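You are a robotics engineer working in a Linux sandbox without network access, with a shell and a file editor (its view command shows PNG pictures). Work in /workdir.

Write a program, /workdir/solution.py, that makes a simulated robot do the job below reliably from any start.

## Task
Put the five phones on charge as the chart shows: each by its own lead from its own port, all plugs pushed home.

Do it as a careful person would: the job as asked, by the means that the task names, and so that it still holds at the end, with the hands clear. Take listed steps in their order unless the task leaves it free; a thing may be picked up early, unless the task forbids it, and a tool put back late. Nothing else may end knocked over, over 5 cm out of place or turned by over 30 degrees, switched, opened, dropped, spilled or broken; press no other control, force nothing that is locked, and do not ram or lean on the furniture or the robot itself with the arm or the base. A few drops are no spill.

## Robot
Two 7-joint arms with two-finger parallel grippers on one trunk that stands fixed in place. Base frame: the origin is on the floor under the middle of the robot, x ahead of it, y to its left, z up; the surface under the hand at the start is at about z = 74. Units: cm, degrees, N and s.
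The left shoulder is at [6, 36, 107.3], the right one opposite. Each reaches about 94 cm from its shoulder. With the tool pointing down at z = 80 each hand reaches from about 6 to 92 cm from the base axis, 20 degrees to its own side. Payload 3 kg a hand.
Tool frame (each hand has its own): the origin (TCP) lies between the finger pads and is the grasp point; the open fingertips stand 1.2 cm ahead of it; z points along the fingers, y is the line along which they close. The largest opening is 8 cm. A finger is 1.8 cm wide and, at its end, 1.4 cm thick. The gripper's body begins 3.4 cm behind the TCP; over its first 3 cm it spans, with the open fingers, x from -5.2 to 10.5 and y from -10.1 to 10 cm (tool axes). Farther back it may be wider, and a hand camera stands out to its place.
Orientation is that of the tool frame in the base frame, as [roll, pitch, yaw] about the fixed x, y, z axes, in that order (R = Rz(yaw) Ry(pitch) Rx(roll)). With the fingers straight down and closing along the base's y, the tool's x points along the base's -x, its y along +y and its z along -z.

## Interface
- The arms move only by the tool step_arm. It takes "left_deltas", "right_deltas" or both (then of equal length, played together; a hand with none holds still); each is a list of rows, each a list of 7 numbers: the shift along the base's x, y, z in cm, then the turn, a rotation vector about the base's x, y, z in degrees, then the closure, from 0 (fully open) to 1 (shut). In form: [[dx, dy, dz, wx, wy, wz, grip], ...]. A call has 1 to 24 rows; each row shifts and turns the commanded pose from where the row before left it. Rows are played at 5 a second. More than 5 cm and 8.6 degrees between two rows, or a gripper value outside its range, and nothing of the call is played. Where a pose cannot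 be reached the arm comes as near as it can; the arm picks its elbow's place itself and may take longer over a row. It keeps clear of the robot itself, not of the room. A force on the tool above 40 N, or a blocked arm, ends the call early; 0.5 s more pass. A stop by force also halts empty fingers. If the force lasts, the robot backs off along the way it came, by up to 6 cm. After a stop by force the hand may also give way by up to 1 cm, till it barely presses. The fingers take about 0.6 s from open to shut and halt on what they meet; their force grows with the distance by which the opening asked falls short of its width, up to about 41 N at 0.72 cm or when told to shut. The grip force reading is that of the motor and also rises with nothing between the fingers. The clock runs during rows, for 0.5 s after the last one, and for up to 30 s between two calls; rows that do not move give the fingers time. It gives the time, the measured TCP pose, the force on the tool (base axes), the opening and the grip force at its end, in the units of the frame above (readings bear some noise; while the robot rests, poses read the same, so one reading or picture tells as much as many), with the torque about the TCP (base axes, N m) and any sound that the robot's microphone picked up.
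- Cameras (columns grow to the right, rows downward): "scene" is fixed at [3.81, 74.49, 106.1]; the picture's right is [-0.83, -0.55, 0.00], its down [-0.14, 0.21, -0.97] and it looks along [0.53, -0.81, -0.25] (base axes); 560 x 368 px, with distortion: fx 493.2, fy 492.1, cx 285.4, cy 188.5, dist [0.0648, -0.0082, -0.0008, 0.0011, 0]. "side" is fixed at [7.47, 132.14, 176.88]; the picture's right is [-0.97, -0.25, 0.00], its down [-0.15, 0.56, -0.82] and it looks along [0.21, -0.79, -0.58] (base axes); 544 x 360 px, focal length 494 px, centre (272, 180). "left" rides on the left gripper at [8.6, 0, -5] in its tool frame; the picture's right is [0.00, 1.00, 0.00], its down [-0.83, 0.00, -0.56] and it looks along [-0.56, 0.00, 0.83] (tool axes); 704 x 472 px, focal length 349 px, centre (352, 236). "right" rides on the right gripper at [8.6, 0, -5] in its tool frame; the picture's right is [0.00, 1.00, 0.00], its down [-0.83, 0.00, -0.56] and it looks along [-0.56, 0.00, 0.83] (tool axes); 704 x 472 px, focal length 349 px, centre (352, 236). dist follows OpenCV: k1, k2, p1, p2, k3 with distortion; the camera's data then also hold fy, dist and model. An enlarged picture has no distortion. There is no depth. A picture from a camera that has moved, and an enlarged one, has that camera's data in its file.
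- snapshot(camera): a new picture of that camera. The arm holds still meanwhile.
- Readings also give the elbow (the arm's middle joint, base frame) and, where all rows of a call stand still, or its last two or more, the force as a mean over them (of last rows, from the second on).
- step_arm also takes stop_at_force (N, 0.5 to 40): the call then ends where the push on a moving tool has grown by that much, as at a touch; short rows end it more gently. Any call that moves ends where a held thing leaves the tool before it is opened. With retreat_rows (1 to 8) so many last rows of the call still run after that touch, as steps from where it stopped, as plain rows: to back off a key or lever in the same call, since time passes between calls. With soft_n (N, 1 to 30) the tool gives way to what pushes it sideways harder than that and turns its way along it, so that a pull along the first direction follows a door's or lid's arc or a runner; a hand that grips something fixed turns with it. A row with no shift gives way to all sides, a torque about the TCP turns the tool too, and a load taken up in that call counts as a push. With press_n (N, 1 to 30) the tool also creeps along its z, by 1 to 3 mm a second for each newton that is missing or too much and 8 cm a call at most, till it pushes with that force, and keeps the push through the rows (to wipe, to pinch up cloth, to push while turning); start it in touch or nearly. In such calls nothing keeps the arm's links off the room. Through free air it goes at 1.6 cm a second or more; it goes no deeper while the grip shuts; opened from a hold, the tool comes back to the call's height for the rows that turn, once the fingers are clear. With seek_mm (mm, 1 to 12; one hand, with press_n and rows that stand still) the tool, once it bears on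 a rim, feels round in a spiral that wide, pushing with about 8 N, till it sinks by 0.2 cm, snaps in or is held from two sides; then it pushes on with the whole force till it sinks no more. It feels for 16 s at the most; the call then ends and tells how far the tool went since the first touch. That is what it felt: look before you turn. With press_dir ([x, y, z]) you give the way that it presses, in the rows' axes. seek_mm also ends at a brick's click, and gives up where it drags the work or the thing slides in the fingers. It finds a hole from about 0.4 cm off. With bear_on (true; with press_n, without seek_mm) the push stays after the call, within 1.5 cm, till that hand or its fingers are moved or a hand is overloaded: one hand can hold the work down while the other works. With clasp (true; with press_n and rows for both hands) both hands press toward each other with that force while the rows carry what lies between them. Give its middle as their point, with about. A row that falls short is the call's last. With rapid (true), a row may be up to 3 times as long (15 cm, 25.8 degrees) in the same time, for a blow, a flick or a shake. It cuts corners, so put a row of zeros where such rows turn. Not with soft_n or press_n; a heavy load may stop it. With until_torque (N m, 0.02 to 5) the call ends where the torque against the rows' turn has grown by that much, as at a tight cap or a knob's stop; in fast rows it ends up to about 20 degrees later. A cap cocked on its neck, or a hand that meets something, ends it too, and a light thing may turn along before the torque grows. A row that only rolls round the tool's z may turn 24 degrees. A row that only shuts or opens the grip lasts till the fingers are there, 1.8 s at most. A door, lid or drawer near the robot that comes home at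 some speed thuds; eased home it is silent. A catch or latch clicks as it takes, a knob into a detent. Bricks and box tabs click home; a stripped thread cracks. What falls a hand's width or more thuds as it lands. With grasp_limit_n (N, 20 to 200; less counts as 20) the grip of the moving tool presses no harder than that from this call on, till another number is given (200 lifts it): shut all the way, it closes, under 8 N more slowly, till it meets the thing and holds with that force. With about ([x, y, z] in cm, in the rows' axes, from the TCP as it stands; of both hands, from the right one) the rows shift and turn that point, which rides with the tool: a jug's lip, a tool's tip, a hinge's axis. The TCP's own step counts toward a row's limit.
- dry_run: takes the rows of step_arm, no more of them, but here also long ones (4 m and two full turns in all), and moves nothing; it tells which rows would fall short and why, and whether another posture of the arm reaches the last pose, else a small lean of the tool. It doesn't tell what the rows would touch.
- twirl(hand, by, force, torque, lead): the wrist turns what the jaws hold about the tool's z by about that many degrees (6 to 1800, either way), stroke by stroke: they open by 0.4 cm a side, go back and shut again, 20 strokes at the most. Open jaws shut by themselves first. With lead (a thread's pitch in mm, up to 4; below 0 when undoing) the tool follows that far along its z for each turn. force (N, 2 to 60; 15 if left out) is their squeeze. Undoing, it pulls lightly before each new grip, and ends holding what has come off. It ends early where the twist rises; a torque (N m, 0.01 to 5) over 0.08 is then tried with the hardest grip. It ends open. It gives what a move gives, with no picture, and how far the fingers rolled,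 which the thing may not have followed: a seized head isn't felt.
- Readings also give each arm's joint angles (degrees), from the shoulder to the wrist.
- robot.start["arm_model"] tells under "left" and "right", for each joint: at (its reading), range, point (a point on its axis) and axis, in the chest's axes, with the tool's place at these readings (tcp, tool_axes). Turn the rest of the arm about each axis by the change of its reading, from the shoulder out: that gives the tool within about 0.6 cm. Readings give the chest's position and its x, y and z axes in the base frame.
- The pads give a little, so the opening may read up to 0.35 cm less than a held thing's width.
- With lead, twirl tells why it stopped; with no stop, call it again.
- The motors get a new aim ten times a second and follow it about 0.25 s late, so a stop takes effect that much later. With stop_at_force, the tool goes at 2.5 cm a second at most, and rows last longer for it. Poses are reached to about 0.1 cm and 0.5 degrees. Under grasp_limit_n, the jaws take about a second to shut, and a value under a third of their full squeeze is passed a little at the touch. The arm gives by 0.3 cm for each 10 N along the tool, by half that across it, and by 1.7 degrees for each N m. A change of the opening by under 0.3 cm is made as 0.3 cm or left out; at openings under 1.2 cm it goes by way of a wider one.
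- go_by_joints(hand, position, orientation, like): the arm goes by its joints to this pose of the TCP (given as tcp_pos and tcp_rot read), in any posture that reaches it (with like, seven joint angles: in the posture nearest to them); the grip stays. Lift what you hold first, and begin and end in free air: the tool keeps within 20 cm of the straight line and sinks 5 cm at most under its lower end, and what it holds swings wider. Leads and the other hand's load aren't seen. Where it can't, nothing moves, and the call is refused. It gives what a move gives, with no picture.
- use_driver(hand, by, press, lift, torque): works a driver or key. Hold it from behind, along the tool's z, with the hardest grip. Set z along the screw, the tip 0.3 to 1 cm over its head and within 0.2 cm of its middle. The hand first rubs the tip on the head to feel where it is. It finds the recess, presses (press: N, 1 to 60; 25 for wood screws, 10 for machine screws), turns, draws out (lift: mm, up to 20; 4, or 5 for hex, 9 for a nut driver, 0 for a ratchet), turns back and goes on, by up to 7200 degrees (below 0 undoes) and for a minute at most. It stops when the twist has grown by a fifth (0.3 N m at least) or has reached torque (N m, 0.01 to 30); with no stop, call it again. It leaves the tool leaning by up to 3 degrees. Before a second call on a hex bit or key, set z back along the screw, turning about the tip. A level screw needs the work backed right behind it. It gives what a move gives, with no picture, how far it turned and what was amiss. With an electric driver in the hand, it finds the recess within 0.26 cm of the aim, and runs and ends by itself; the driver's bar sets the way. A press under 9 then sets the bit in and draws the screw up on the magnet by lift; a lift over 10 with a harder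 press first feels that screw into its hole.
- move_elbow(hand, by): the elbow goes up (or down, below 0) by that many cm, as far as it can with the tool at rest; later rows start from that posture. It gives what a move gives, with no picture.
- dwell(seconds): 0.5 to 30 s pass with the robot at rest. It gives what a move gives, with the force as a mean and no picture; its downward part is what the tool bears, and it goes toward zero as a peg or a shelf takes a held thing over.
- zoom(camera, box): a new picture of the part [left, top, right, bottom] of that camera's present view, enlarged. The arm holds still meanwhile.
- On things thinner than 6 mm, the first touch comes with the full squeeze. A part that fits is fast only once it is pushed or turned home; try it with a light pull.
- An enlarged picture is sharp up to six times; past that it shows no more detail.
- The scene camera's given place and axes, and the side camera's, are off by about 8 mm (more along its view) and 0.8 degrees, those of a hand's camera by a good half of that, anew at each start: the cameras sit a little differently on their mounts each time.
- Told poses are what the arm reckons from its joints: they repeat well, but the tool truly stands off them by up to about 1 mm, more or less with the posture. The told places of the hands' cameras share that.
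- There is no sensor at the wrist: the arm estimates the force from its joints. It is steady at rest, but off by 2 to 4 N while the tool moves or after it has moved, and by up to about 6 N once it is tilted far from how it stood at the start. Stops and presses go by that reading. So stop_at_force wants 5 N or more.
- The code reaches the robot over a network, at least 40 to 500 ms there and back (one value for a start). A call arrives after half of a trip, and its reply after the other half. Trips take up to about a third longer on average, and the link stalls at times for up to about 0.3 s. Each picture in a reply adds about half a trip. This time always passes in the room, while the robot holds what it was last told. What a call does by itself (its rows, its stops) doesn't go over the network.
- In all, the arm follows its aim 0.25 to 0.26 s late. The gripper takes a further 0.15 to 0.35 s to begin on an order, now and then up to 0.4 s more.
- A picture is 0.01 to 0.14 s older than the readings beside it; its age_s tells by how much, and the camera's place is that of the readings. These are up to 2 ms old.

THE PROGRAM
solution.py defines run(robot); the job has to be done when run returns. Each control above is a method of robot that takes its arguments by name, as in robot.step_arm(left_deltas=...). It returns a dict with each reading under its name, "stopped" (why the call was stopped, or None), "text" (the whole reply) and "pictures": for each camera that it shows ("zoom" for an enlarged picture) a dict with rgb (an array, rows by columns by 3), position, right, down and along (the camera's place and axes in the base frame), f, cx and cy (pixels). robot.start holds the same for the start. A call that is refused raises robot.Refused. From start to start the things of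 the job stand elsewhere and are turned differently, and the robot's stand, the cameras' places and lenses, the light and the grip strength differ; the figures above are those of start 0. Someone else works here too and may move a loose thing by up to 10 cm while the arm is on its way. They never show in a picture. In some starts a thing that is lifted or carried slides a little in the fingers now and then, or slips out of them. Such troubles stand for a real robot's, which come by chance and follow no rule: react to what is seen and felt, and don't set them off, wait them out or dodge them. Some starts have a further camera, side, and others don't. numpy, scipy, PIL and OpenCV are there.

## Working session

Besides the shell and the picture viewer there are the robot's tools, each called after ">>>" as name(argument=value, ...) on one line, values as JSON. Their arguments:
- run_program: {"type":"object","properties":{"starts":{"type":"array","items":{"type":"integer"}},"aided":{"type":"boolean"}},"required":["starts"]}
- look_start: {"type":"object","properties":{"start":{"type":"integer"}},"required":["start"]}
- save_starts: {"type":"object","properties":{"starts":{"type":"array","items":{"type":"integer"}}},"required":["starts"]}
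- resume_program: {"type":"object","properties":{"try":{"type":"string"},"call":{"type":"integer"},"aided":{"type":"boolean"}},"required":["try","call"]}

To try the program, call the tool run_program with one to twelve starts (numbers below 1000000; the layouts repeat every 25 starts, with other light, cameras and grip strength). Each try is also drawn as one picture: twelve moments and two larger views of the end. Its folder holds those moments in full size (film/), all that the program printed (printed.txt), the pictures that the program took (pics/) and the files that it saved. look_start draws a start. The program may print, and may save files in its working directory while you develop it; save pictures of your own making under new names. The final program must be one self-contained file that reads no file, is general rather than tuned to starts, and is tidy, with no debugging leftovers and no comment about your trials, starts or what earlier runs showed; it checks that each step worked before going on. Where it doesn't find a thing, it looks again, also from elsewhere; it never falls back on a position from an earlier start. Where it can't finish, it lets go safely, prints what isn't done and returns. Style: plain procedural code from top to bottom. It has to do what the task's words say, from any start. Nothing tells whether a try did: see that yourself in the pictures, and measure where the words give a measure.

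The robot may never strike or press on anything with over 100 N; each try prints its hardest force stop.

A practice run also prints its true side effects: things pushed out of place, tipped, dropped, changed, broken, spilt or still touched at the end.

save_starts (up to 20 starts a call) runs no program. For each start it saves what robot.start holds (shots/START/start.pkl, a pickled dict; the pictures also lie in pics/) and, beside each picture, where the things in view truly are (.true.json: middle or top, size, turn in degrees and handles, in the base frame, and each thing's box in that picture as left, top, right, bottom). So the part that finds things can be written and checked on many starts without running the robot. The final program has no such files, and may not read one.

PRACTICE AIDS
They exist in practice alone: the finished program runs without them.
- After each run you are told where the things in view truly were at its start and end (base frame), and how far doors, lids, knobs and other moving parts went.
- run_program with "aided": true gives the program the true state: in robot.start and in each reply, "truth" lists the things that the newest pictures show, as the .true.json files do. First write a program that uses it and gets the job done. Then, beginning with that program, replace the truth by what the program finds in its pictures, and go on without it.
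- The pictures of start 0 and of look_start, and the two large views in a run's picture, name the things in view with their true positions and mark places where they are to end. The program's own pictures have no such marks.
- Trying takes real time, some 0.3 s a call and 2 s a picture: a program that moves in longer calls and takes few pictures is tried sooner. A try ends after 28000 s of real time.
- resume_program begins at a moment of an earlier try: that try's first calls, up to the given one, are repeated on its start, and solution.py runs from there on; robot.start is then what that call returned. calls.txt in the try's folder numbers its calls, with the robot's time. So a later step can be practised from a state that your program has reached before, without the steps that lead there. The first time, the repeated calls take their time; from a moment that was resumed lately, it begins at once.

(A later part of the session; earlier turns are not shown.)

View /workdir/view/a.png

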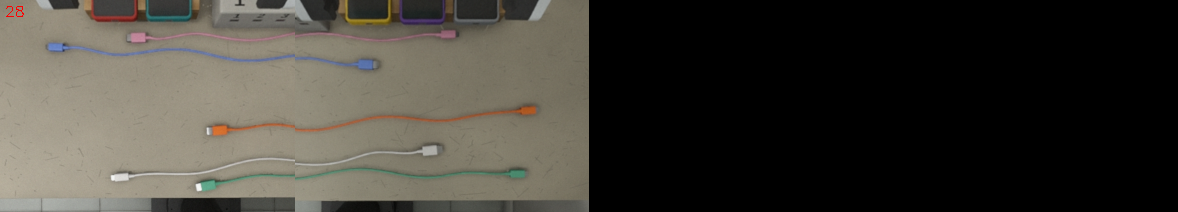

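```bash
cd /workdir && cat > t7.py <<'EOF'
import glob,pickle,numpy as np,sys,time
exec(''.join(open(f).read() for f in sorted(glob.glob('src/*.py'))))
np.set_printoptions(precision=2,suppress=True)
D=sys.argv[1]; n=int(sys.argv[2]); lead=sys.argv[3]
def rel(p): return np.array(p[:2])-[job.front,job.middle]
job=SimpleNamespace(**pickle.load(open(f'{D}/s{n:03d}.pkl','rb')))
pics=[pickle.load(open(f'{D}/p{n-1:03d}_left.pkl','rb')),pickle.load(open(f'{D}/p{n:03d}_right.pkl','rb'))]
view = top_view(job, pics, [job.edge, job.middle - 54], [job.front + 3, job.middle + 54], 0.1); view.plugs = find_plugs(view)
print({k:rel(v) for k,v in job.phones.items()},[rel(p) for p in job.ports])
for t in pics[0]['truth'].values():
    print(t['name'],rel(t['centre']) if 'centre' in t else '',t.get('size'))
for t in pics[1]['truth'].values():
    print(t['name'],rel(t['centre']) if 'centre' in t else '',t.get('size'))
near=np.array([job.front,job.middle,74.6])
for place,yaw in cable_spots(view,lead):
    o=cable_options(job,view,lead,place,yaw,near)
    print(rel(place),round(yaw),[(w[0],round(c,1),round(clearance(job,p,op),2)) for c,w,p,op in o])
im=np.dstack([view.seen*80,view.seen*80,view.shares[lead]*255]).astype(np.uint8)[::-1,::-1]
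cv2.imwrite('view/a.png',im)
EOF
python3 t7.py runs/027_start3200 28 pink
```

```text
{'red': array([ 0.23, 29.84]), 'teal': array([-0.02, 21.37]), 'yellow': array([  0.02, -13.31]), 'purple': array([  0. , -21.9]), 'grey': array([ -0.62, -29.84])} [array([-0.1 , 11.19]), array([-0.1 ,  7.59]), array([-0.1 ,  3.99]), array([-0.1 ,  0.39]), array([-0.1 , -3.21])]
blue charging lead [-4.43 14.02] None
blue flat plug [ -5.73 -12.18] [1.6, 0.9, 4.2]
blue oval plug [-3.13 40.22] [1.3, 0.8, 4.0]
pink charging lead [-1.13  0.22] None
pink flat plug [-1.63 26.42] [1.6, 0.9, 4.2]
pink oval plug [ -0.63 -25.98] [1.3, 0.8, 4.0]
white charging lead [-22.73   3.22] None
white flat plug [-20.23 -22.98] [1.6, 0.9, 4.2]
white oval plug [-25.13  29.32] [1.3, 0.8, 4.0]
orange charging lead [-15.53 -13.38] None
orange flat plug [-17.23  12.82] [1.6, 0.9, 4.2]
orange oval plug [-13.53 -39.48] [1.3, 0.8, 4.0]
green charging lead [-24.53 -11.38] None
green flat plug [-26.53  14.82] [1.6, 0.9, 4.2]
purple cased phone [  7.37 -21.78] [7.0, 14.6, 1.4]
teal cased phone [ 7.37 21.42] [7.0, 14.6, 1.4]
blue charging lead [-4.43 14.02] None
blue flat plug [ -5.73 -12.18] [1.6, 0.9, 4.2]
blue oval plug [-3.13 40.22] [1.3, 0.8, 4.0]
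pink charging lead [-1.13  0.22] None
pink flat plug [-1.63 26.42] [1.6, 0.9, 4.2]
pink oval plug [ -0.63 -25.98] [1.3, 0.8, 4.0]
white charging lead [-22.73   3.22] None
white flat plug [-20.23 -22.98] [1.6, 0.9, 4.2]
white oval plug [-25.13  29.32] [1.3, 0.8, 4.0]
orange charging lead [-15.53 -13.38] None
orange flat plug [-17.23  12.82] [1.6, 0.9, 4.2]
orange oval plug [-13.53 -39.48] [1.3, 0.8, 4.0]
green charging lead [-24.53 -11.38] None
green flat plug [-26.53  14.82] [1.6, 0.9, 4.2]
green oval plug [-24.23 -37.58] [1.3, 0.8, 4.0]
purple cased phone [  7.37 -21.78] [7.0, 14.6, 1.4]
[-1.79  7.7 ] 90 [('p', np.float64(1.5), np.float64(0.0)), ('p', np.float64(1.5), np.float64(0.0)), ('h', np.float64(2.4), np.float64(0.0)), ('h', np.float64(3.2), np.float64(0.0)), ('h', np.float64(3.8), np.float64(0.0)), ('h', np.float64(15.9), np.float64(0.0))]
[-1.72  5.83] 95 [('p', np.float64(1.6), np.float64(0.0)), ('p', np.float64(1.4), np.float64(0.0)), ('h', np.float64(2.4), np.float64(0.0)), ('h', np.float64(3.2), np.float64(0.0)), ('h', np.float64(5.4), np.float64(0.0)), ('h', np.float64(20.2), np.float64(0.0))]
[-1.76  6.5 ] 93 [('p', np.float64(1.5), np.float64(0.0)), ('p', np.float64(1.5), np.float64(0.0)), ('h', np.float64(2.4), np.float64(0.0)), ('h', np.float64(3.2), np.float64(0.0)), ('h', np.float64(3.8), np.float64(0.0)), ('h', np.float64(19.1), np.float64(0.0))]
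[-1.79  8.38] 90 [('p', np.float64(1.5), np.float64(0.0)), ('p', np.float64(1.5), np.float64(0.0)), ('h', np.float64(2.4), np.float64(0.0)), ('h', np.float64(3.2), np.float64(0.0)), ('h', np.float64(3.8), np.float64(0.0)), ('h', np.float64(17.0), np.float64(0.0))]
[-1.76  9.09] 87 [('p', np.float64(1.4), np.float64(0.0)), ('p', np.float64(1.6), np.float64(0.0)), ('h', np.float64(2.4), np.float64(0.0)), ('h', np.float64(3.2), np.float64(0.0)), ('h', np.float64(4.3), np.float64(0.0)), ('h', np.float64(19.1), np.float64(0.0))]
[-1.65  5.17] 98 [('p', np.float64(1.6), np.float64(0.0)), ('p', np.float64(1.4), np.float64(0.0)), ('h', np.float64(2.4), np.float64(0.0)), ('h', np.float64(3.2), np.float64(0.0)), ('h', np.float64(5.9), np.float64(0.0)), ('h', np.float64(17.5), np.float64(0.0))]
[-1.7   9.81] 84 [('p', np.float64(1.4), np.float64(0.0)), ('p', np.float64(1.6), np.float64(0.0)), ('h', np.float64(2.4), np.float64(0.0)), ('h', np.float64(3.2), np.float64(0.0)), ('h', np.float64(5.4), np.float64(0.0)), ('h', np.float64(19.1), np.float64(0.0))]
[-1.63 10.49] 83 [('p', np.float64(1.4), np.float64(0.0)), ('p', np.float64(1.6), np.float64(0.0)), ('h', np.float64(2.4), np.float64(0.0)), ('h', np.float64(3.2), np.float64(0.0)), ('h', np.float64(6.4), np.float64(0.0)), ('h', np.float64(18.6), np.float64(0.0))]
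[-1.54 11.16] 81 [('p', np.float64(1.4), np.float64(0.0)), ('p', np.float64(1.6), np.float64(0.0)), ('h', np.float64(2.4), np.float64(0.0)), ('h', np.float64(3.2), np.float64(0.0)), ('h', np.float64(6.4), np.float64(0.0)), ('h', np.float64(18.1), np.float64(0.0))]
[-1.53 22.53] 95 [('p', np.float64(18.8), np.float64(0.0)), ('p', np.float64(18.6), np.float64(0.0)), ('h', np.float64(2.4), np.float64(0.0)), ('h', np.float64(3.2), np.float64(0.0)), ('h', np.float64(5.4), np.float64(0.0)), ('h', np.float64(19.6), np.float64(0.06))]
[-1.54 23.25] 89 [('p', np.float64(19.1), np.float64(0.0)), ('p', np.float64(19.1), np.float64(0.0)), ('h', np.float64(2.4), np.float64(0.0)), ('h', np.float64(3.2), np.float64(0.0)), ('h', np.float64(6.4), np.float64(0.0)), ('h', np.float64(22.3), np.float64(0.06))]
[-1.5   4.22] 100 [('p', np.float64(1.7), np.float64(0.0)), ('p', np.float64(1.3), np.float64(0.0)), ('h', np.float64(2.4), np.float64(0.0)), ('h', np.float64(3.2), np.float64(0.0)), ('h', np.float64(5.9), np.float64(0.0)), ('h', np.float64(13.8), np.float64(0.0))]
[-1.44 21.75] 99 [('p', np.float64(19.3), np.float64(0.0)), ('p', np.float64(18.9), np.float64(0.0)), ('h', np.float64(2.4), np.float64(0.0)), ('h', np.float64(3.2), np.float64(0.0)), ('h', np.float64(6.4), np.float64(0.0)), ('h', np.float64(16.5), np.float64(0.06))]
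[-1.42 11.87] 80 [('p', np.float64(1.3), np.float64(0.0)), ('p', np.float64(1.7), np.float64(0.0)), ('h', np.float64(2.4), np.float64(0.0)), ('h', np.float64(3.2), np.float64(0.0)), ('h', np.float64(7.5), np.float64(0.0)), ('h', np.float64(17.5), np.float64(0.0))]
[ -1.28 -14.98] 91 [('p', np.float64(1.5), np.float64(0.0)), ('p', np.float64(1.5), np.float64(0.0)), ('h', np.float64(2.4), np.float64(0.0)), ('h', np.float64(3.2), np.float64(0.0)), ('h', np.float64(3.8), np.float64(0.0)), ('h', np.float64(13.8), np.float64(0.0))]
[ -1.28 -14.4 ] 90 [('p', np.float64(1.5), np.float64(0.0)), ('p', np.float64(1.5), np.float64(0.0)), ('h', np.float64(2.4), np.float64(0.0)), ('h', np.float64(3.2), np.float64(0.0)), ('h', np.float64(3.8), np.float64(0.0)), ('h', np.float64(15.4), np.float64(0.0))]
[ -1.28 -13.75] 89 [('p', np.float64(1.5), np.float64(0.0)), ('p', np.float64(1.5), np.float64(0.0)), ('h', np.float64(2.4), np.float64(0.0)), ('h', np.float64(3.2), np.float64(0.0)), ('h', np.float64(3.8), np.float64(0.0)), ('h', np.float64(17.5), np.float64(0.0))]
[-1.33  3.29] 101 [('p', np.float64(1.7), np.float64(0.0)), ('p', np.float64(1.3), np.float64(0.0)), ('h', np.float64(2.4), np.float64(0.0)), ('h', np.float64(3.2), np.float64(0.0)), ('h', np.float64(4.9), np.float64(0.0)), ('h', np.float64(9.6), np.float64(0.0))]
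[-1.29 12.6 ] 79 [('p', np.float64(1.3), np.float64(0.0)), ('p', np.float64(1.7), np.float64(0.0)), ('h', np.float64(2.4), np.float64(0.0)), ('h', np.float64(3.2), np.float64(0.0)), ('h', np.float64(7.0), np.float64(0.0)), ('h', np.float64(18.6), np.float64(0.0))]
[-1.28 20.82] 101 [('p', np.float64(19.7), np.float64(0.0)), ('p', np.float64(19.3), np.float64(0.0)), ('h', np.float64(2.4), np.float64(0.0)), ('h', np.float64(3.2), np.float64(0.0)), ('h', np.float64(7.5), np.float64(0.0)), ('h', np.float64(17.5), np.float64(0.0))]
[ -1.24 -13.06] 86 [('p', np.float64(1.4), np.float64(0.0)), ('p', np.float64(1.6), np.float64(0.0)), ('h', np.float64(2.4), np.float64(0.0)), ('h', np.float64(3.2), np.float64(0.0)), ('h', np.float64(3.8), np.float64(0.0)), ('h', np.float64(17.5), np.float64(0.0))]
[ -1.18 -12.31] 84 [('p', np.float64(1.4), np.float64(0.0)), ('p', np.float64(1.6), np.float64(0.0)), ('h', np.float64(2.4), np.float64(0.0)), ('h', np.float64(3.2), np.float64(0.0)), ('h', np.float64(4.9), np.float64(0.0)), ('h', np.float64(19.1), np.float64(0.0))]
[-1.17 13.28] 80 [('p', np.float64(1.3), np.float64(0.0)), ('p', np.float64(1.7), np.float64(0.0)), ('h', np.float64(2.4), np.float64(0.0)), ('h', np.float64(3.2), np.float64(0.0)), ('h', np.float64(5.9), np.float64(0.0)), ('h', np.float64(19.1), np.float64(0.0))]
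[ -1.1  -11.56] 82 [('p', np.float64(1.4), np.float64(0.0)), ('p', np.float64(1.6), np.float64(0.0)), ('h', np.float64(2.4), np.float64(0.0)), ('h', np.float64(3.2), np.float64(0.0)), ('h', np.float64(5.4), np.float64(0.0)), ('h', np.float64(15.4), np.float64(0.0))]
[-1.16  2.44] 101 [('p', np.float64(1.7), np.float64(0.0)), ('p', np.float64(1.3), np.float64(0.0)), ('h', np.float64(2.4), np.float64(0.0)), ('h', np.float64(3.2), np.float64(0.0)), ('h', np.float64(3.8), np.float64(0.0)), ('h', np.float64(6.4), np.float64(0.0))]
[-1.03 19.48] 100 [('h', np.float64(2.4), np.float64(0.0)), ('h', np.float64(3.2), np.float64(0.0)), ('h', np.float64(7.0), np.float64(0.0)), ('h', np.float64(18.6), np.float64(0.0))]
[ -1.  -10.9] 81 [('p', np.float64(1.4), np.float64(0.0)), ('p', np.float64(1.6), np.float64(0.0)), ('h', np.float64(2.4), np.float64(0.0)), ('h', np.float64(3.2), np.float64(0.0)), ('h', np.float64(5.4), np.float64(0.0)), ('h', np.float64(14.4), np.float64(0.0))]
[-1.03 14.03] 80 [('p', np.float64(1.3), np.float64(0.0)), ('p', np.float64(1.7), np.float64(0.0)), ('h', np.float64(2.4), np.float64(0.0)), ('h', np.float64(3.2), np.float64(0.0)), ('h', np.float64(7.5), np.float64(0.0)), ('h', np.float64(19.1), np.float64(0.0))]
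[-0.92 14.71] 81 [('p', np.float64(1.4), np.float64(0.0)), ('p', np.float64(1.6), np.float64(0.0)), ('h', np.float64(2.4), np.float64(0.0)), ('h', np.float64(3.2), np.float64(0.0)), ('h', np.float64(7.0), np.float64(0.0)), ('h', np.float64(17.0), np.float64(0.0))]
[ -0.9  -10.32] 80 [('p', np.float64(1.3), np.float64(0.0)), ('p', np.float64(1.7), np.float64(0.0)), ('h', np.float64(2.4), np.float64(0.0)), ('h', np.float64(3.2), np.float64(0.0)), ('h', np.float64(3.8), np.float64(0.0)), ('h', np.float64(11.7), np.float64(0.0))]
[-0.87 18.41] 97 [('p', np.float64(1.6), np.float64(0.0)), ('p', np.float64(1.4), np.float64(0.0)), ('h', np.float64(2.4), np.float64(0.0)), ('h', np.float64(3.2), np.float64(0.0)), ('h', np.float64(6.4), np.float64(0.0)), ('h', np.float64(18.1), np.float64(0.0))]
[-1.15 20.15] 101 [('h', np.float64(2.4), np.float64(0.0)), ('h', np.float64(3.2), np.float64(0.0)), ('h', np.float64(7.0), np.float64(0.0)), ('h', np.float64(17.0), np.float64(0.0))]
[-0.83 15.39] 83 [('p', np.float64(1.4), np.float64(0.0)), ('p', np.float64(1.6), np.float64(0.0)), ('h', np.float64(2.4), np.float64(0.0)), ('h', np.float64(3.2), np.float64(0.0)), ('h', np.float64(3.8), np.float64(0.0)), ('h', np.float64(19.1), np.float64(0.0))]
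[-0.77 16.11] 86 [('p', np.float64(1.4), np.float64(0.0)), ('p', np.float64(1.6), np.float64(0.0)), ('h', np.float64(2.4), np.float64(0.0)), ('h', np.float64(3.2), np.float64(0.0)), ('h', np.float64(3.8), np.float64(0.0)), ('h', np.float64(18.6), np.float64(0.0))]
[-0.75 17.  ] 91 [('p', np.float64(1.5), np.float64(0.0)), ('p', np.float64(1.5), np.float64(0.0)), ('h', np.float64(2.4), np.float64(0.0)), ('h', np.float64(3.2), np.float64(0.0)), ('h', np.float64(3.8), np.float64(0.0)), ('h', np.float64(18.6), np.float64(0.0))]
[-0.78 17.68] 95 [('p', np.float64(1.6), np.float64(0.0)), ('p', np.float64(1.4), np.float64(0.0)), ('h', np.float64(2.4), np.float64(0.0)), ('h', np.float64(3.2), np.float64(0.0)), ('h', np.float64(3.8), np.float64(0.0)), ('h', np.float64(19.6), np.float64(0.0))]
[-0.81 -9.72] 81 [('p', np.float64(1.3), np.float64(0.0)), ('p', np.float64(1.7), np.float64(0.0)), ('h', np.float64(2.4), np.float64(0.0)), ('h', np.float64(3.2), np.float64(0.0)), ('h', np.float64(3.8), np.float64(0.0)), ('h', np.float64(8.5), np.float64(0.0))]
[-0.69 -8.92] 82 [('p', np.float64(1.4), np.float64(0.0)), ('p', np.float64(1.6), np.float64(0.0)), ('h', np.float64(2.4), np.float64(0.0)), ('h', np.float64(3.2), np.float64(0.0)), ('h', np.float64(4.3), np.float64(0.0)), ('h', np.float64(7.5), np.float64(0.0))]
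[-0.55 -7.96] 82 [('p', np.float64(1.4), np.float64(0.0)), ('p', np.float64(1.6), np.float64(0.0)), ('h', np.float64(2.4), np.float64(0.0)), ('h', np.float64(3.2), np.float64(0.0)), ('h', np.float64(4.3), np.float64(0.0)), ('h', np.float64(12.8), np.float64(0.0))]
[-0.47 -7.31] 84 [('p', np.float64(1.4), np.float64(0.0)), ('p', np.float64(1.6), np.float64(0.0)), ('h', np.float64(2.4), np.float64(0.0)), ('h', np.float64(3.2), np.float64(0.0)), ('h', np.float64(3.8), np.float64(0.0)), ('h', np.float64(9.6), np.float64(0.0))]
```

```bash
cd /workdir && grep -v "fit \[" runs/027_start4515/log.txt | cut -c1-200 | sed -n 4,200p | grep -v "socket\|  aim\|  width" | head -170; python3 ov.py runs/027_start4515 28,90,165,191,307,331,373,435,471,499,567,584 2
```

```text
[28 30] overview seated 0 g(-22,12,98,1.6) w(-11,-31,-84,1.6) b(-2,18,95,1.4) p(-12,35,90,1.6) p(-8,-18,-78,1.4) w(-7,22,87,1.2) g(-15,-40,-81,1.4) o(-5,33,90,1.6) o(-3,-20,-88,1.4) b(0,-35,-90,1.8) |
[28 30] DRAG blue flat [  0.45 -34.55   0.6 ]
[28 30]    rough ('right', 'hook', array([-1.7,  8.5,  0. ]), 43.2)
[32 41]    hold ('right', 'hook', array([-1.65,  8.4 ,  0.  ]), 43.1)
[35 47]    lower [-1.65  8.4   1.3   0.   22.    0.  ] left 0.16
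[39 63]       SHORT right hand out of reach, approached as far as the arm can: row 1 (row 1: joint 6 at its end (1 is at the shoulder); short by 0.5 cm and 0.0 degrees)
[44 71] overview seated 0 w(-11,-31,-84,1.6) g(-22,12,97,1.6) b(-6,9,90,1.4) p(-12,35,90,1.6) g(-16,-40,-83,1.4) w(-7,22,88,1.2) o(-5,33,84,1.6) o(-8,-20,-93,1.2) p(-9,-18,-90,1.4) | 
[44 71] DRAG blue flat [  0.9 -38.9   0.6]
[44 71]    rough ('right', 'pinch', array([  0.34, -38.1 , -59.39]), 1.0)
[48 78]    hold ('right', 'pinch', array([  0.72, -38.3 , -55.54]), 0.8)
[51 84]    lower [  0.72 -38.3    1.05 -55.54   0.     0.  ] left 0.19
[53 85]       STOPPED stopped in row 1 (right hand): the force on the tool passed its limit at 40 N (the reading ['drag_cable', 'set_opening'] [-0.2, 0.0, 1.0] [-0.7, 1.7, 0.9]
[59 92] overview seated 0 g(-22,12,99,1.6) w(-11,-31,-84,1.6) b(-6,9,90,1.4) p(-12,35,90,1.6) g(-15,-40,-81,1.4) w(-7,22,86,1.2) o(-8,-20,-90,1.2) o(-5,33,84,1.6) p(-9,-18,-90,1.4) | 
[59 92] DRAG blue flat [  0.6 -39.    0.6]
[59 92]    rough ('right', 'pinch', array([ -0.22, -37.13, -65.42]), 2.0)
[63 100]    hold ('right', 'pinch', array([  0.61, -38.38, -58.59]), 0.7)
[66 105]    lower [  0.61 -38.38   1.05 -58.59   0.     0.  ] left 0.17
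[68 107]    place [ -9.2 -40.    0.6]
[76 122] overview seated 0 b(-8,-44,-78,1.8) g(-22,12,97,1.6) w(-11,-31,-84,1.6) b(-6,9,92,1.4) p(-12,35,90,1.6) g(-16,-40,-83,1.4) w(-7,22,87,1.2) o(-8,-20,-93,1.2) o(-5,33,84,1.6) p(-9,-18,-90,1.4) 
[76 122] DRAG blue oval [-5.55  9.15  0.6 ]
[76 122]    rough ('right', 'hook', array([-3.72,  6.14,  0.  ]), 3.0)
[80 131]    hold ('right', 'hook', array([-4.02,  4.95,  0.  ]), 4.2)
[84 135]       STOPPED stopped in row 5 (right hand): the force on the tool passed its limit at 40 N (the reading ['drag_cable', 'lower'] [-0.1, 0.3, -0.1] [-1.2, 2.3, 0.7]
[84 137]    lower [-4.02  4.95  1.3   0.   22.    0.  ] left 0.20
[90 149] overview seated 0 b(-8,-43,-90,1.8) g(-22,12,99,1.6) w(-11,-31,-84,1.6) p(-12,35,90,1.6) b(-12,9,95,1.2) w(-9,21,63,1.2) g(-16,-40,-83,1.4) o(-8,-20,-83,1.2) o(-5,31,76,1.6) p(-9,-17,-81,1.4)
[90 149] TURN ('green', 'flat') right try 1 True
[98 164]    lower [-22.38  11.97   1.3   97.     0.     0.  ] left -0.01
[100 165]    held (array([ 0.39,  0.01, -0.79, -0.5 ]), -0.1) 28.8
[107 180]    push 20 True [ 1.   -0.02  0.  ] 1.51
[114 187] overview seated 1 b(-8,-43,-90,1.8) w(-11,-31,-84,1.6) p(-12,35,90,1.6) b(-12,9,94,1.2) w(-9,21,61,1.2) g(-15,-41,-84,1.2) o(-8,-20,-83,1.2) o(-5,31,76,1.6) p(-9,-17,-80,1.2) | bO1.3
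[114 187] TURN ('orange', 'flat') left try 1 True
[121 202]    lower [-5.24 30.68  1.3  75.    0.    0.  ] left 0.06
[123 203]    held (array([ 0.76, -0.02, -0.98,  6.  ]), 0.0) 28.9
[127 208]    held (array([-0.14, -0.03, -0.88,  0.  ]), -0.2) 29.0
[134 224]    push 20 True [ 1.06 -0.07  0.05] 1.51
[141 231] overview seated 2 b(-8,-43,-90,1.8) w(-11,-31,-85,1.6) b(-12,9,105,1.4) p(-12,35,90,1.6) w(-9,21,66,1.2) g(-15,-42,-85,1.2) o(-8,-20,-78,1.2) p(-9,-17,-79,1.4) | bO1.2 oO1.4
[141 231] TURN ('pink', 'flat') left try 1 True
[149 244]    lower [-12.02  34.42   1.3   90.     0.     0.  ] left -0.03
[151 245]    held (array([ 0.45, -0.04, -0.85,  0.  ]), -0.17) 28.6
[158 259]    push 20 True [ 1.15 -0.02  0.02] 1.51
[165 266] overview seated 3 b(-8,-43,-90,1.8) w(-11,-31,-84,1.6) g(-15,-42,-84,1.2) w(-9,21,70,1.2) o(-8,-20,-81,1.4) p(-10,-17,-84,1.4) b(-12,9,103,1.2) | bO1.2 oO1.4
[165 266] TURN ('blue', 'flat') right try 4 True
[173 279]    lower [ -7.47 -42.53   1.3  -91.     0.     0.  ] left -0.02
[175 280]    held (array([ 0.21,  0.02, -0.8 , -0.5 ]), -0.15) 29.8
[181 290]    AIM none
[181 290]    place [ -9.2 -42.    0.6]
[181 290]    LAY [ -9.2 -42.    0.6] -65
[191 308] overview seated 3 b(-11,7,116,1.4) b(-9,-43,-56,1.2) g(-15,-42,-84,1.2) w(-9,21,73,1.2) o(-2,-17,-37,1.4) w(-11,-31,-78,1.4) p(-4,-10,-16,1.4) | bF2.6 bO1.2 oO1.2
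[191 308] DRAG pink oval [-4.14 -9.89  0.6 ]
[191 308]    rough ('right', 'pinch', array([-17.59,  -5.03, -42.43]), 14.3)
[195 316]    hold ('right', 'pinch', array([-17.38,  -5.06, -40.19]), 14.1)
[199 321]    lower [-17.38  -5.06   1.05 -40.19   0.     0.  ] left 0.18
[201 323]    place [-12.2  -6.5   0.6]
[208 331] overview seated 3 b(-9,-43,-56,1.2) g(-15,-41,-84,1.2) w(-9,21,71,1.2) b(-11,7,118,1.2) o(-2,-17,-36,1.4) w(-11,-31,-78,1.4) p(-4,-10,-16,1.4) | bF2.6 bO1.2 oO1.2
[208 331] DRAG pink oval [-4.23 -9.94  0.6 ]
[208 331]    rough ('right', 'pinch', array([-19.14,  -3.92, -50.04]), 16.1)
[212 340]    hold ('right', 'pinch', array([-18.66,  -4.24, -46.6 ]), 15.5)
[216 345]    lower [-18.66  -4.24   1.05 -46.6    0.     0.  ] left 0.19
[218 348]    place [-12.2  -6.5   0.6]
[225 356] overview seated 3 w(-9,21,72,1.2) b(-9,-43,-57,1.2) g(-15,-41,-83,1.2) b(-11,7,118,1.2) o(-2,-17,-39,1.4) w(-11,-31,-78,1.4) p(-4,-10,-16,1.4) | bF2.6 bO1.2 oO1.2
[225 356] DRAG pink oval [-4.14 -9.97  0.6 ]
[225 356]    rough ('right', 'pinch', array([-20.13,  -2.81, -54.49]), 17.5)
[229 364]    hold ('right', 'pinch', array([-19.79,  -3.2 , -51.54]), 17.1)
[233 369]    lower [-19.79  -3.2    1.05 -51.54   0.     0.  ] left 0.17
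[235 372]    place [-12.2  -6.5   0.6]
[242 381] overview seated 3 b(-9,-43,-57,1.2) g(-15,-42,-83,1.2) w(-9,21,72,1.2) o(-2,-17,-39,1.4) b(-11,7,117,1.2) w(-11,-31,-78,1.4) p(-4,-10,-16,1.4) | bF2.6 bO1.2 oO1.2
[242 381] DRAG pink oval [-4.24 -9.89  0.6 ]
[242 381]    rough ('right', 'pinch', array([-18.06,  -5.57, -40.42]), 14.5)
[246 389]    hold ('right', 'pinch', array([-17.87,  -5.57, -38.41]), 14.3)
[250 393]       STOPPED stopped in row 5 (right hand): the force on the tool passed its limit at 40 N (the reading ['drag_cable', 'lower'] [-0.5, 1.1, 0.0] [-0.7, -0.4, 3.9]
[250 394]    lower [-17.87  -5.57   1.05 -38.41   0.     0.  ] left 0.18
[252 397]    place [-12.2  -5.5   0.6]
[259 405] overview seated 3 b(-9,-43,-57,1.2) g(-15,-42,-83,1.2) w(-9,21,70,1.2) o(-2,-17,-39,1.4) b(-11,7,118,1.2) w(-11,-31,-88,1.4) p(-4,-10,-15,1.4) | bF2.6 bO1.2 oO1.2
[259 405] DRAG pink oval [-4.34 -9.86  0.6 ]
[259 405]    rough ('right', 'pinch', array([-21.06,  -2.43, -57.64]), 18.3)
[263 414]    hold ('right', 'pinch', array([-21.15,  -2.32, -57.03]), 18.4)
[267 420]    lower [-21.15  -2.32   1.05 -57.03   0.     0.  ] left 0.17
[269 422]    place [-12.2  -5.5   0.6]
[270 422]       STOPPED stopped in row 1 (right hand): the force on the tool passed its limit at 40 N (the reading ['drag_cable', 'draw_pinched'] [0.8, 0.5, 0.9] [-1.1, -0.4, 2.6]
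[276 431] overview seated 3 g(-15,-42,-83,1.2) b(-9,-43,-57,1.2) w(-9,21,70,1.2) o(-2,-17,-38,1.4) w(-11,-31,-79,1.4) b(-11,7,118,1.2) p(-4,-10,-17,1.4) | bF2.6 bO1.2 oO1.2
[276 431] DRAG orange oval [ -2.07 -16.71   0.6 ]
[276 431]    rough ('right', 'pinch', array([-11.24,  -8.49, -47.04]), 12.4)
[280 440]    hold ('right', 'pinch', array([ -4.44, -14.95, 143.18]), 3.0)
[283 450]    lower [ -4.44 -14.95   1.05 143.18   0.     0.  ] left 0.18
[285 453]    place [-13.2 -10.    0.6]
[293 471] overview seated 3 g(-15,-41,-78,1.4) b(-9,-43,-55,1.2) w(-11,19,61,1.2) p(-4,-10,-17,1.4) w(-11,-31,-78,1.4) o(-12,-10,-33,1.4) b(-11,8,114,1.2) | bF2.6 bO1.2
[293 471] DRAG blue oval [-10.94   7.59   0.6 ]
[293 471]    rough ('right', 'hook', array([-7.92,  4.81,  0.  ]), 3.1)
[297 479]    hold ('right', 'hook', array([-8.2 ,  4.78,  0.  ]), 3.0)
[301 486]    lower [-8.2   4.78  1.3   0.   22.    0.  ] left 0.19
[307 497] overview seated 3 p(-4,-10,-15,1.4) g(-15,-41,-80,1.4) b(-9,-43,-55,1.2) w(-10,19,59,1.2) b(-15,8,106,1.4) w(-11,-31,-75,1.4) o(-12,-9,-31,1.4) | bF2.7 bO1.3
[307 497] TURN ('blue', 'flat') right try 5 True
[315 511]    lower [-14.81   7.45   1.3  105.     0.     0.  ] left 0.28
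[317 512]    held (array([ 0.2 ,  0.01, -1.18, -2.  ]), -0.21) 28.8
[324 527]    push 20 True [ 0.63  0.05 -0.02] 1.19
[331 535] overview seated 4 b(-3,-19,-41,1.8) w(-9,-25,-40,1.6) p(-5,-10,-16,1.4) g(-15,-41,-80,1.4) w(-10,20,61,1.2) | bF2.5
[331 535] TURN ('blue', 'flat') right try 6 True
[338 548]    lower [ -3.58 -19.23   1.3  -38.     0.     0.  ] left -0.02
[340 549]    SQUARE
[347 559]    held None 22.5
[347 559]    FLATTEN True 1.37
[347 559]    held None 22.5
[347 559]    place [ -9.2 -18.    0.6]
[347 559]    LAY [ -9.2 -18.    0.6] -43
[354 570] overview seated 4 w(-9,-25,-41,1.6) b(-8,-18,-27,1.6) p(-4,-10,-16,1.4) g(-15,-41,-78,1.4) o(-12,-9,-31,1.4) | bF2.7
[354 570] DRAG white oval [ -2.9 -10.3   0.6]
[354 570]    rough ('right', 'pinch', array([-12.96, -21.08, -54.57]), 14.8)
[358 578]    hold ('right', 'pinch', array([-13.09, -20.71, -53.92]), 14.6)
[362 584]    lower [-13.09 -20.71   1.05 -53.92   0.     0.  ] left 0.18
[364 586]    place [ -9.2 -29.    0.6]
[373 607] overview seated 4 w(-17,-50,-47,1.6) b(-9,-18,-24,1.4) p(-4,-10,-17,1.4) g(-15,-41,-77,1.4) o(-12,-10,-26,1.4) w(-16,1,78,1.2) | bF2.3
[373 607] TURN ('blue', 'flat') right try 7 True
[381 620]    lower [ -8.74 -17.95   1.3  -23.     0.     0.  ] left -0.05
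[382 621]    held None 29.0
[393 638]    FLATTEN True 1.55
[394 638]    SQUARE
[401 647]    held None 28.9
[401 647]    place [ -9.2 -18.5   0.6]
[401 647]    LAY [ -9.2 -18.5   0.6] -43
[410 661] overview seated 4 w(-17,-50,-48,1.6) b(-9,-19,-39,1.6) p(-4,-10,-17,1.4) g(-15,-41,-79,1.4) o(-12,-10,-25,1.4) w(-16,1,80,1.2) | bF2.4
[410 661] TURN ('white', 'flat') right try 1 True
[418 675]    lower [-16.58 -49.15   1.3  -46.     0.     0.  ] left -0.04
[420 676]    held (array([ 0.25,  0.01, -0.71,  3.  ]), -0.15) 29.3
[428 695]    push 20 True [ 0.96 -0.   -0.01] 1.51
[435 703] overview seated 5 b(-9,-18,-38,1.6) p(-4,-10,-15,1.4) g(-15,-41,-75,1.4) w(-16,1,82,1.2) o(-12,-10,-25,1.4) | bF2.2
[435 703] TURN ('blue', 'flat') right try 8 True
[442 718]    lower [ -9.   -18.36   1.3  -38.     0.     0.  ] left -0.06
[443 719]    held None 28.8
[454 736]    FLATTEN True 1.51
[455 736]    SQUARE
[462 746]    held None 29.0
[462 746]    place [ -9.2 -19.5   0.6]
[462 746]    LAY [ -9.2 -19.5   0.6] -45
[471 761] overview seated 5 b(-9,-20,-39,1.4) g(-15,-41,-74,1.4) p(-4,-10,-16,1.4) w(-15,0,78,1.2) o(-12,-10,-25,1.4) | bF2.2
[471 761] TURN ('blue', 'flat') right try 9 True
[478 774]    lower [ -9.32 -20.17   1.3  -39.     0.     0.  ] left 0.01
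[479 775]    held None 29.1
[486 784]       STOPPED stopped in row 8 (right hand): the force on the tool passed its limit at 40 N (the reading ['roll_flat', 'shift'] [0.6, 0.4, -0.1] [-1.7, 1.0, 1.4]
[490 792]    FLATTEN True 1.4
[490 792]    held None 28.2
[490 792]    place [ -9.2 -20.5   0.6]
[490 792]    LAY [ -9.2 -20.5   0.6] -46
[499 806] overview seated 5 b(-9,-21,-55,1.8) g(-15,-41,-75,1.4) p(-4,-10,-16,1.4) o(-12,-10,-25,1.4) w(-15,0,73,1.0) | bF2.2
[499 806] TURN ('blue', 'flat') right try 10 True
[506 819]    lower [ -9.2  -20.83   1.3  -55.     0.     0.  ] left 0.02
[508 820]    SQUARE
[515 829]    held None 27.2
[526 849]    FLATTEN True 0.0
[526 849]    held None 21.0
[532 856] overview seated 5 b(-8,-20,-50,1.8) g(-15,-41,-75,1.4) p(-4,-10,-15,1.4) o(-12,-10,-28,1.4) w(-15,0,72,1.2) | bF2.1
[532 856] TURN ('white', 'oval') left try 2 True
[540 872]    lower [-15.42   0.51   1.3   76.     0.     0.  ] left 0.04
[542 873]    SQUARE
[549 883]    held (array([-0.25, -0.03, -0.86,  0.  ]), -0.21) 25.1
[553 888]    held (array([ 0.42, -0.03, -0.85,  0.  ]), -0.11) 28.7
```

View /workdir/view/a.png

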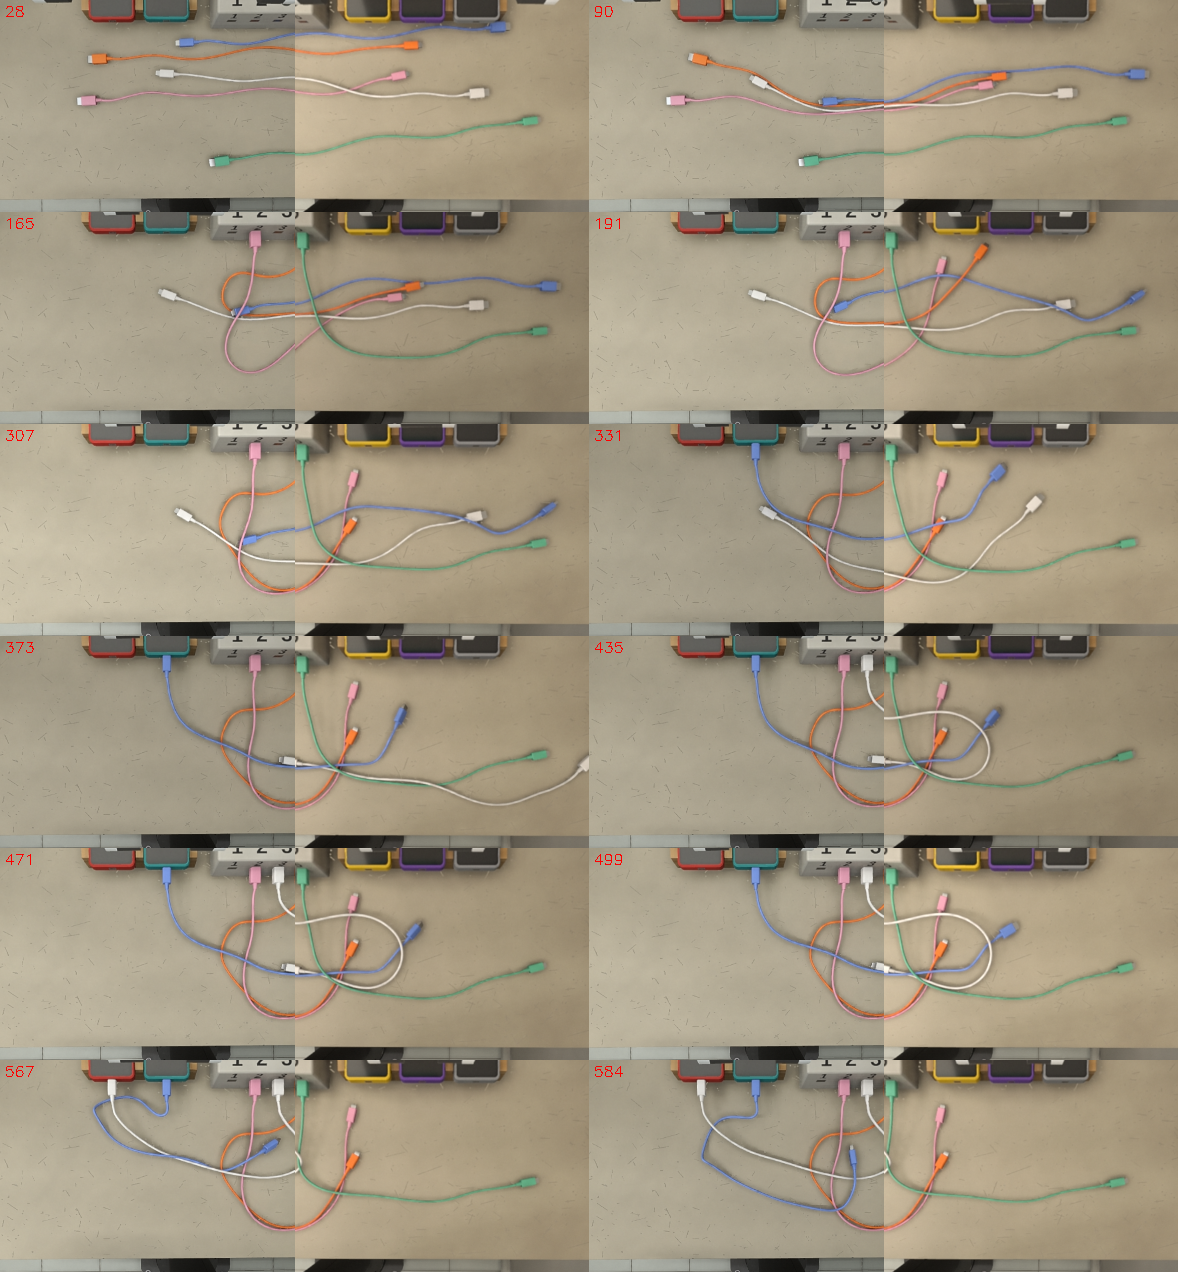

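```bash
cd /workdir && grep -n "fit \[" runs/027_start4515/log.txt | cut -c1-150 | sed -n 8,40p; cat pk.py; ls runs/027_start4515/p*.pkl | sed 's/.*\/p//' | tr '\n' ' '
```

```text
67:[175 280]    fit [ 0.09  0.02 -0.66 -0.5   0.  ] [(([ 0.24,  0.06, -0.75]), 0)]
69:[181 290]    fit [ 0.24 -0.02 -1.36 19.5   0.  ] [(([ 0.16, -0.01, -1.24]), 13)]
126:[317 512]    fit [ 0.04  0.01 -0.97 -2.    0.  ] [(([ 0.23, -0.09, -1.18]), -2)]
128:[322 520]    fit [ 0.1   0.01 -1.02 -1.5   0.  ] [(([ 0.26,  0.01, -1.12]), -2)]
136:[340 549]    fit [  0.05   0.    -0.17 -13.5   30.  ] [(([ 0.23,  0.06, -0.34]), -13)]
139:[347 559]    fit [-0.    0.   -0.21 -2.5  50.  ] [(([ 0.24,  0.11, -0.43]), -2)]
157:[384 623]    fit [-0.09  0.11 -0.24  5.   65.  ] [(([ 0.13,  0.34, -0.21]), -7)]
160:[394 638]    fit [  0.08   0.01  -0.35  -5.   -20.  ] [(([ 0.37,  0.07, -0.49]), -5)]
163:[401 647]    fit [  1.31  -0.08  -1.77 -23.5   50.  ] [(([ 0.52,  0.07, -0.2 ]), -6)]
171:[420 676]    fit [ 0.13  0.01 -0.56  3.    0.  ] [(([ 0.38,  0.04, -0.75]), 0)]
173:[426 688]    fit [ 0.14  0.01 -0.65 -0.5   0.  ] [(([ 0.42,  0.04, -0.77]), -1)]
182:[445 720]    fit [ 0.12  0.06 -0.28 10.5  65.  ] [(([ 0.24,  0.33, -0.31]), -5)]
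185:[455 736]    fit [ 0.18  0.02 -0.3  -9.   15.  ] [(([ 0.42,  0.14, -0.47]), -9)]
188:[462 746]    fit [  1.    -0.01  -1.62 -21.    15.  ] [(([ 0.42,  0.05, -0.39]), -7)]
197:[481 776]    fit [  1.7    0.06  -1.67  17.5  -65.  ] [(([ 0.09,  0.28, -0.33]), -5)]
208:[508 820]    fit [  0.13   0.01  -0.34 -12.    15.  ] [(([ 0.36,  0.1 , -0.51]), -12)]
211:[515 829]    fit [ 0.13  0.02 -0.45 -1.   20.  ] [(([ 0.28,  0.08, -0.59]), -1)]
213:[517 832]    fit [ 1.74  0.16 -1.42 26.   35.  ] [(([ 0.42,  0.11, -0.39]), -9)]
221:[542 873]    fit [ -0.39  -0.03  -0.93  -0.5  -20.  ] [(([-0.28,  0.01, -1.12]), 0)]
224:[549 883]    fit [-0.42 -0.03 -0.65  0.    0.  ] [(([-0.31, -0.04, -0.86]), 0)]
227:[553 888]    fit [ 0.33 -0.03 -0.73  0.    0.  ] [(([ 0.3 , -0.02, -0.85]), -1)]
229:[558 896]    fit [ 0.33 -0.03 -0.73  0.    0.  ] [(([ 0.32, -0.05, -0.79]), -1)]
247:[595 957]    fit [-1.22  0.14  0.15 -9.5  60.  ] [(([ 0.28,  0.25, -0.45]), -14)]
257:[622 998]    fit [ 0.21  0.01 -0.93 -3.    0.  ] [(([ 0.39,  0.03, -1.04]), -2)]
259:[627 1006]    fit [ 0.26  0.01 -0.95 -2.5   0.  ] [(([ 0.47, -0.01, -1.1 ]), -3)]
269:[655 1054]    fit [ 0.21  0.01 -0.77  0.5   0.  ] [(([ 0.29,  0.09, -0.88]), 0)]
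271:[660 1061]    fit [ 0.25  0.02 -0.78  1.    0.  ] [(([ 0.39,  0.04, -0.87]), 0)]
289:[705 1138]    fit [ 0.26 -0.   -0.77  0.5   0.  ] [(([ 0.36,  0.02, -0.9 ]), 0)]
291:[710 1144]    fit [ 0.31  0.01 -0.79  1.    0.  ] [(([ 0.35, -0.  , -0.82]), 0)]
import sys,pickle,cv2
from mont import mont
out,cols,sc=sys.argv[1],int(sys.argv[2]),float(sys.argv[3])
ims=[]
for f in sys.argv[4:]:
    im=pickle.load(open(f,'rb'))['rgb'][:,:,::-1].copy(); cv2.putText(im,f[-34:-4],(4,16),0,0.5,(0,0,255),1); ims.append(im)
cv2.imwrite(out,mont(ims,cols,sc))
003_left.pkl 004_right.pkl 013_left.pkl 014_right.pkl 017_left.pkl 018_right.pkl 022_right.pkl 024_right.pkl 027_left.pkl 028_right.pkl 032_right.pkl 043_left.pkl 044_right.pkl 048_right.pkl 058_left.pkl 059_right.pkl 063_right.pkl 075_left.pkl 076_right.pkl 080_right.pkl 089_left.pkl 090_right.pkl 094_right.pkl 100_right.pkl 103_right.pkl 105_right.pkl 113_left.pkl 114_right.pkl 118_left.pkl 123_left.pkl 127_left.pkl 130_left.pkl 132_left.pkl 140_left.pkl 141_right.pkl 145_left.pkl 151_left.pkl 154_left.pkl 156_left.pkl 164_left.pkl 165_right.pkl 169_right.pkl 175_right.pkl 179_right.pkl 181_right.pkl 190_left.pkl 191_right.pkl 195_right.pkl 207_left.pkl 208_right.pkl 212_right.pkl 224_left.pkl 225_right.pkl 229_right.pkl 241_left.pkl 242_right.pkl 246_right.pkl 258_left.pkl 259_right.pkl 263_right.pkl 275_left.pkl 276_right.pkl 280_right.pkl 292_left.pkl 293_right.pkl 297_right.pkl 306_left.pkl 307_right.pkl 311_right.pkl 317_right.pkl 320_right.pkl 322_right.pkl 330_left.pkl 331_right.pkl 335_right.pkl 340_right.pkl 347_right.pkl 353_left.pkl 354_right.pkl 358_right.pkl 372_left.pkl 373_right.pkl 377_right.pkl 384_right.pkl 394_right.pkl 401_right.pkl 409_left.pkl 410_right.pkl 414_right.pkl 420_right.pkl 424_right.pkl 426_right.pkl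 434_left.pkl 435_right.pkl 439_right.pkl 445_right.pkl 455_right.pkl 462_right.pkl 470_left.pkl 471_right.pkl 475_right.pkl 481_right.pkl 498_left.pkl 499_right.pkl 503_right.pkl 508_right.pkl 515_right.pkl 517_right.pkl 531_left.pkl 532_right.pkl 536_left.pkl 542_left.pkl 549_left.pkl 553_left.pkl 556_left.pkl 558_left.pkl 566_left.pkl 567_right.pkl 571_right.pkl 583_left.pkl 584_right.pkl 588_right.pkl 595_right.pkl 611_left.pkl 612_right.pkl 616_right.pkl 622_right.pkl 625_right.pkl 627_right.pkl 635_left.pkl 636_right.pkl 640_right.pkl 644_left.pkl 645_right.pkl 649_right.pkl 655_right.pkl 658_right.pkl 660_right.pkl 668_left.pkl 669_right.pkl 673_right.pkl 677_left.pkl 678_right.pkl 682_right.pkl 694_left.pkl 695_right.pkl 699_right.pkl 705_right.pkl 708_right.pkl 710_right.pkl 718_left.pkl 719_right.pkl 
```

```bash
cd /workdir && R=runs/027_start4515; python3 pk.py view/a.png 4 0.42 $R/p175_right.pkl $R/p181_right.pkl $R/p335_right.pkl $R/p340_right.pkl $R/p347_right.pkl $R/p377_right.pkl $R/p384_right.pkl $R/p394_right.pkl $R/p401_right.pkl $R/p439_right.pkl $R/p445_right.pkl $R/p455_right.pkl $R/p462_right.pkl $R/p508_right.pkl $R/p515_right.pkl $R/p595_right.pkl
```

```text
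(no output)
```

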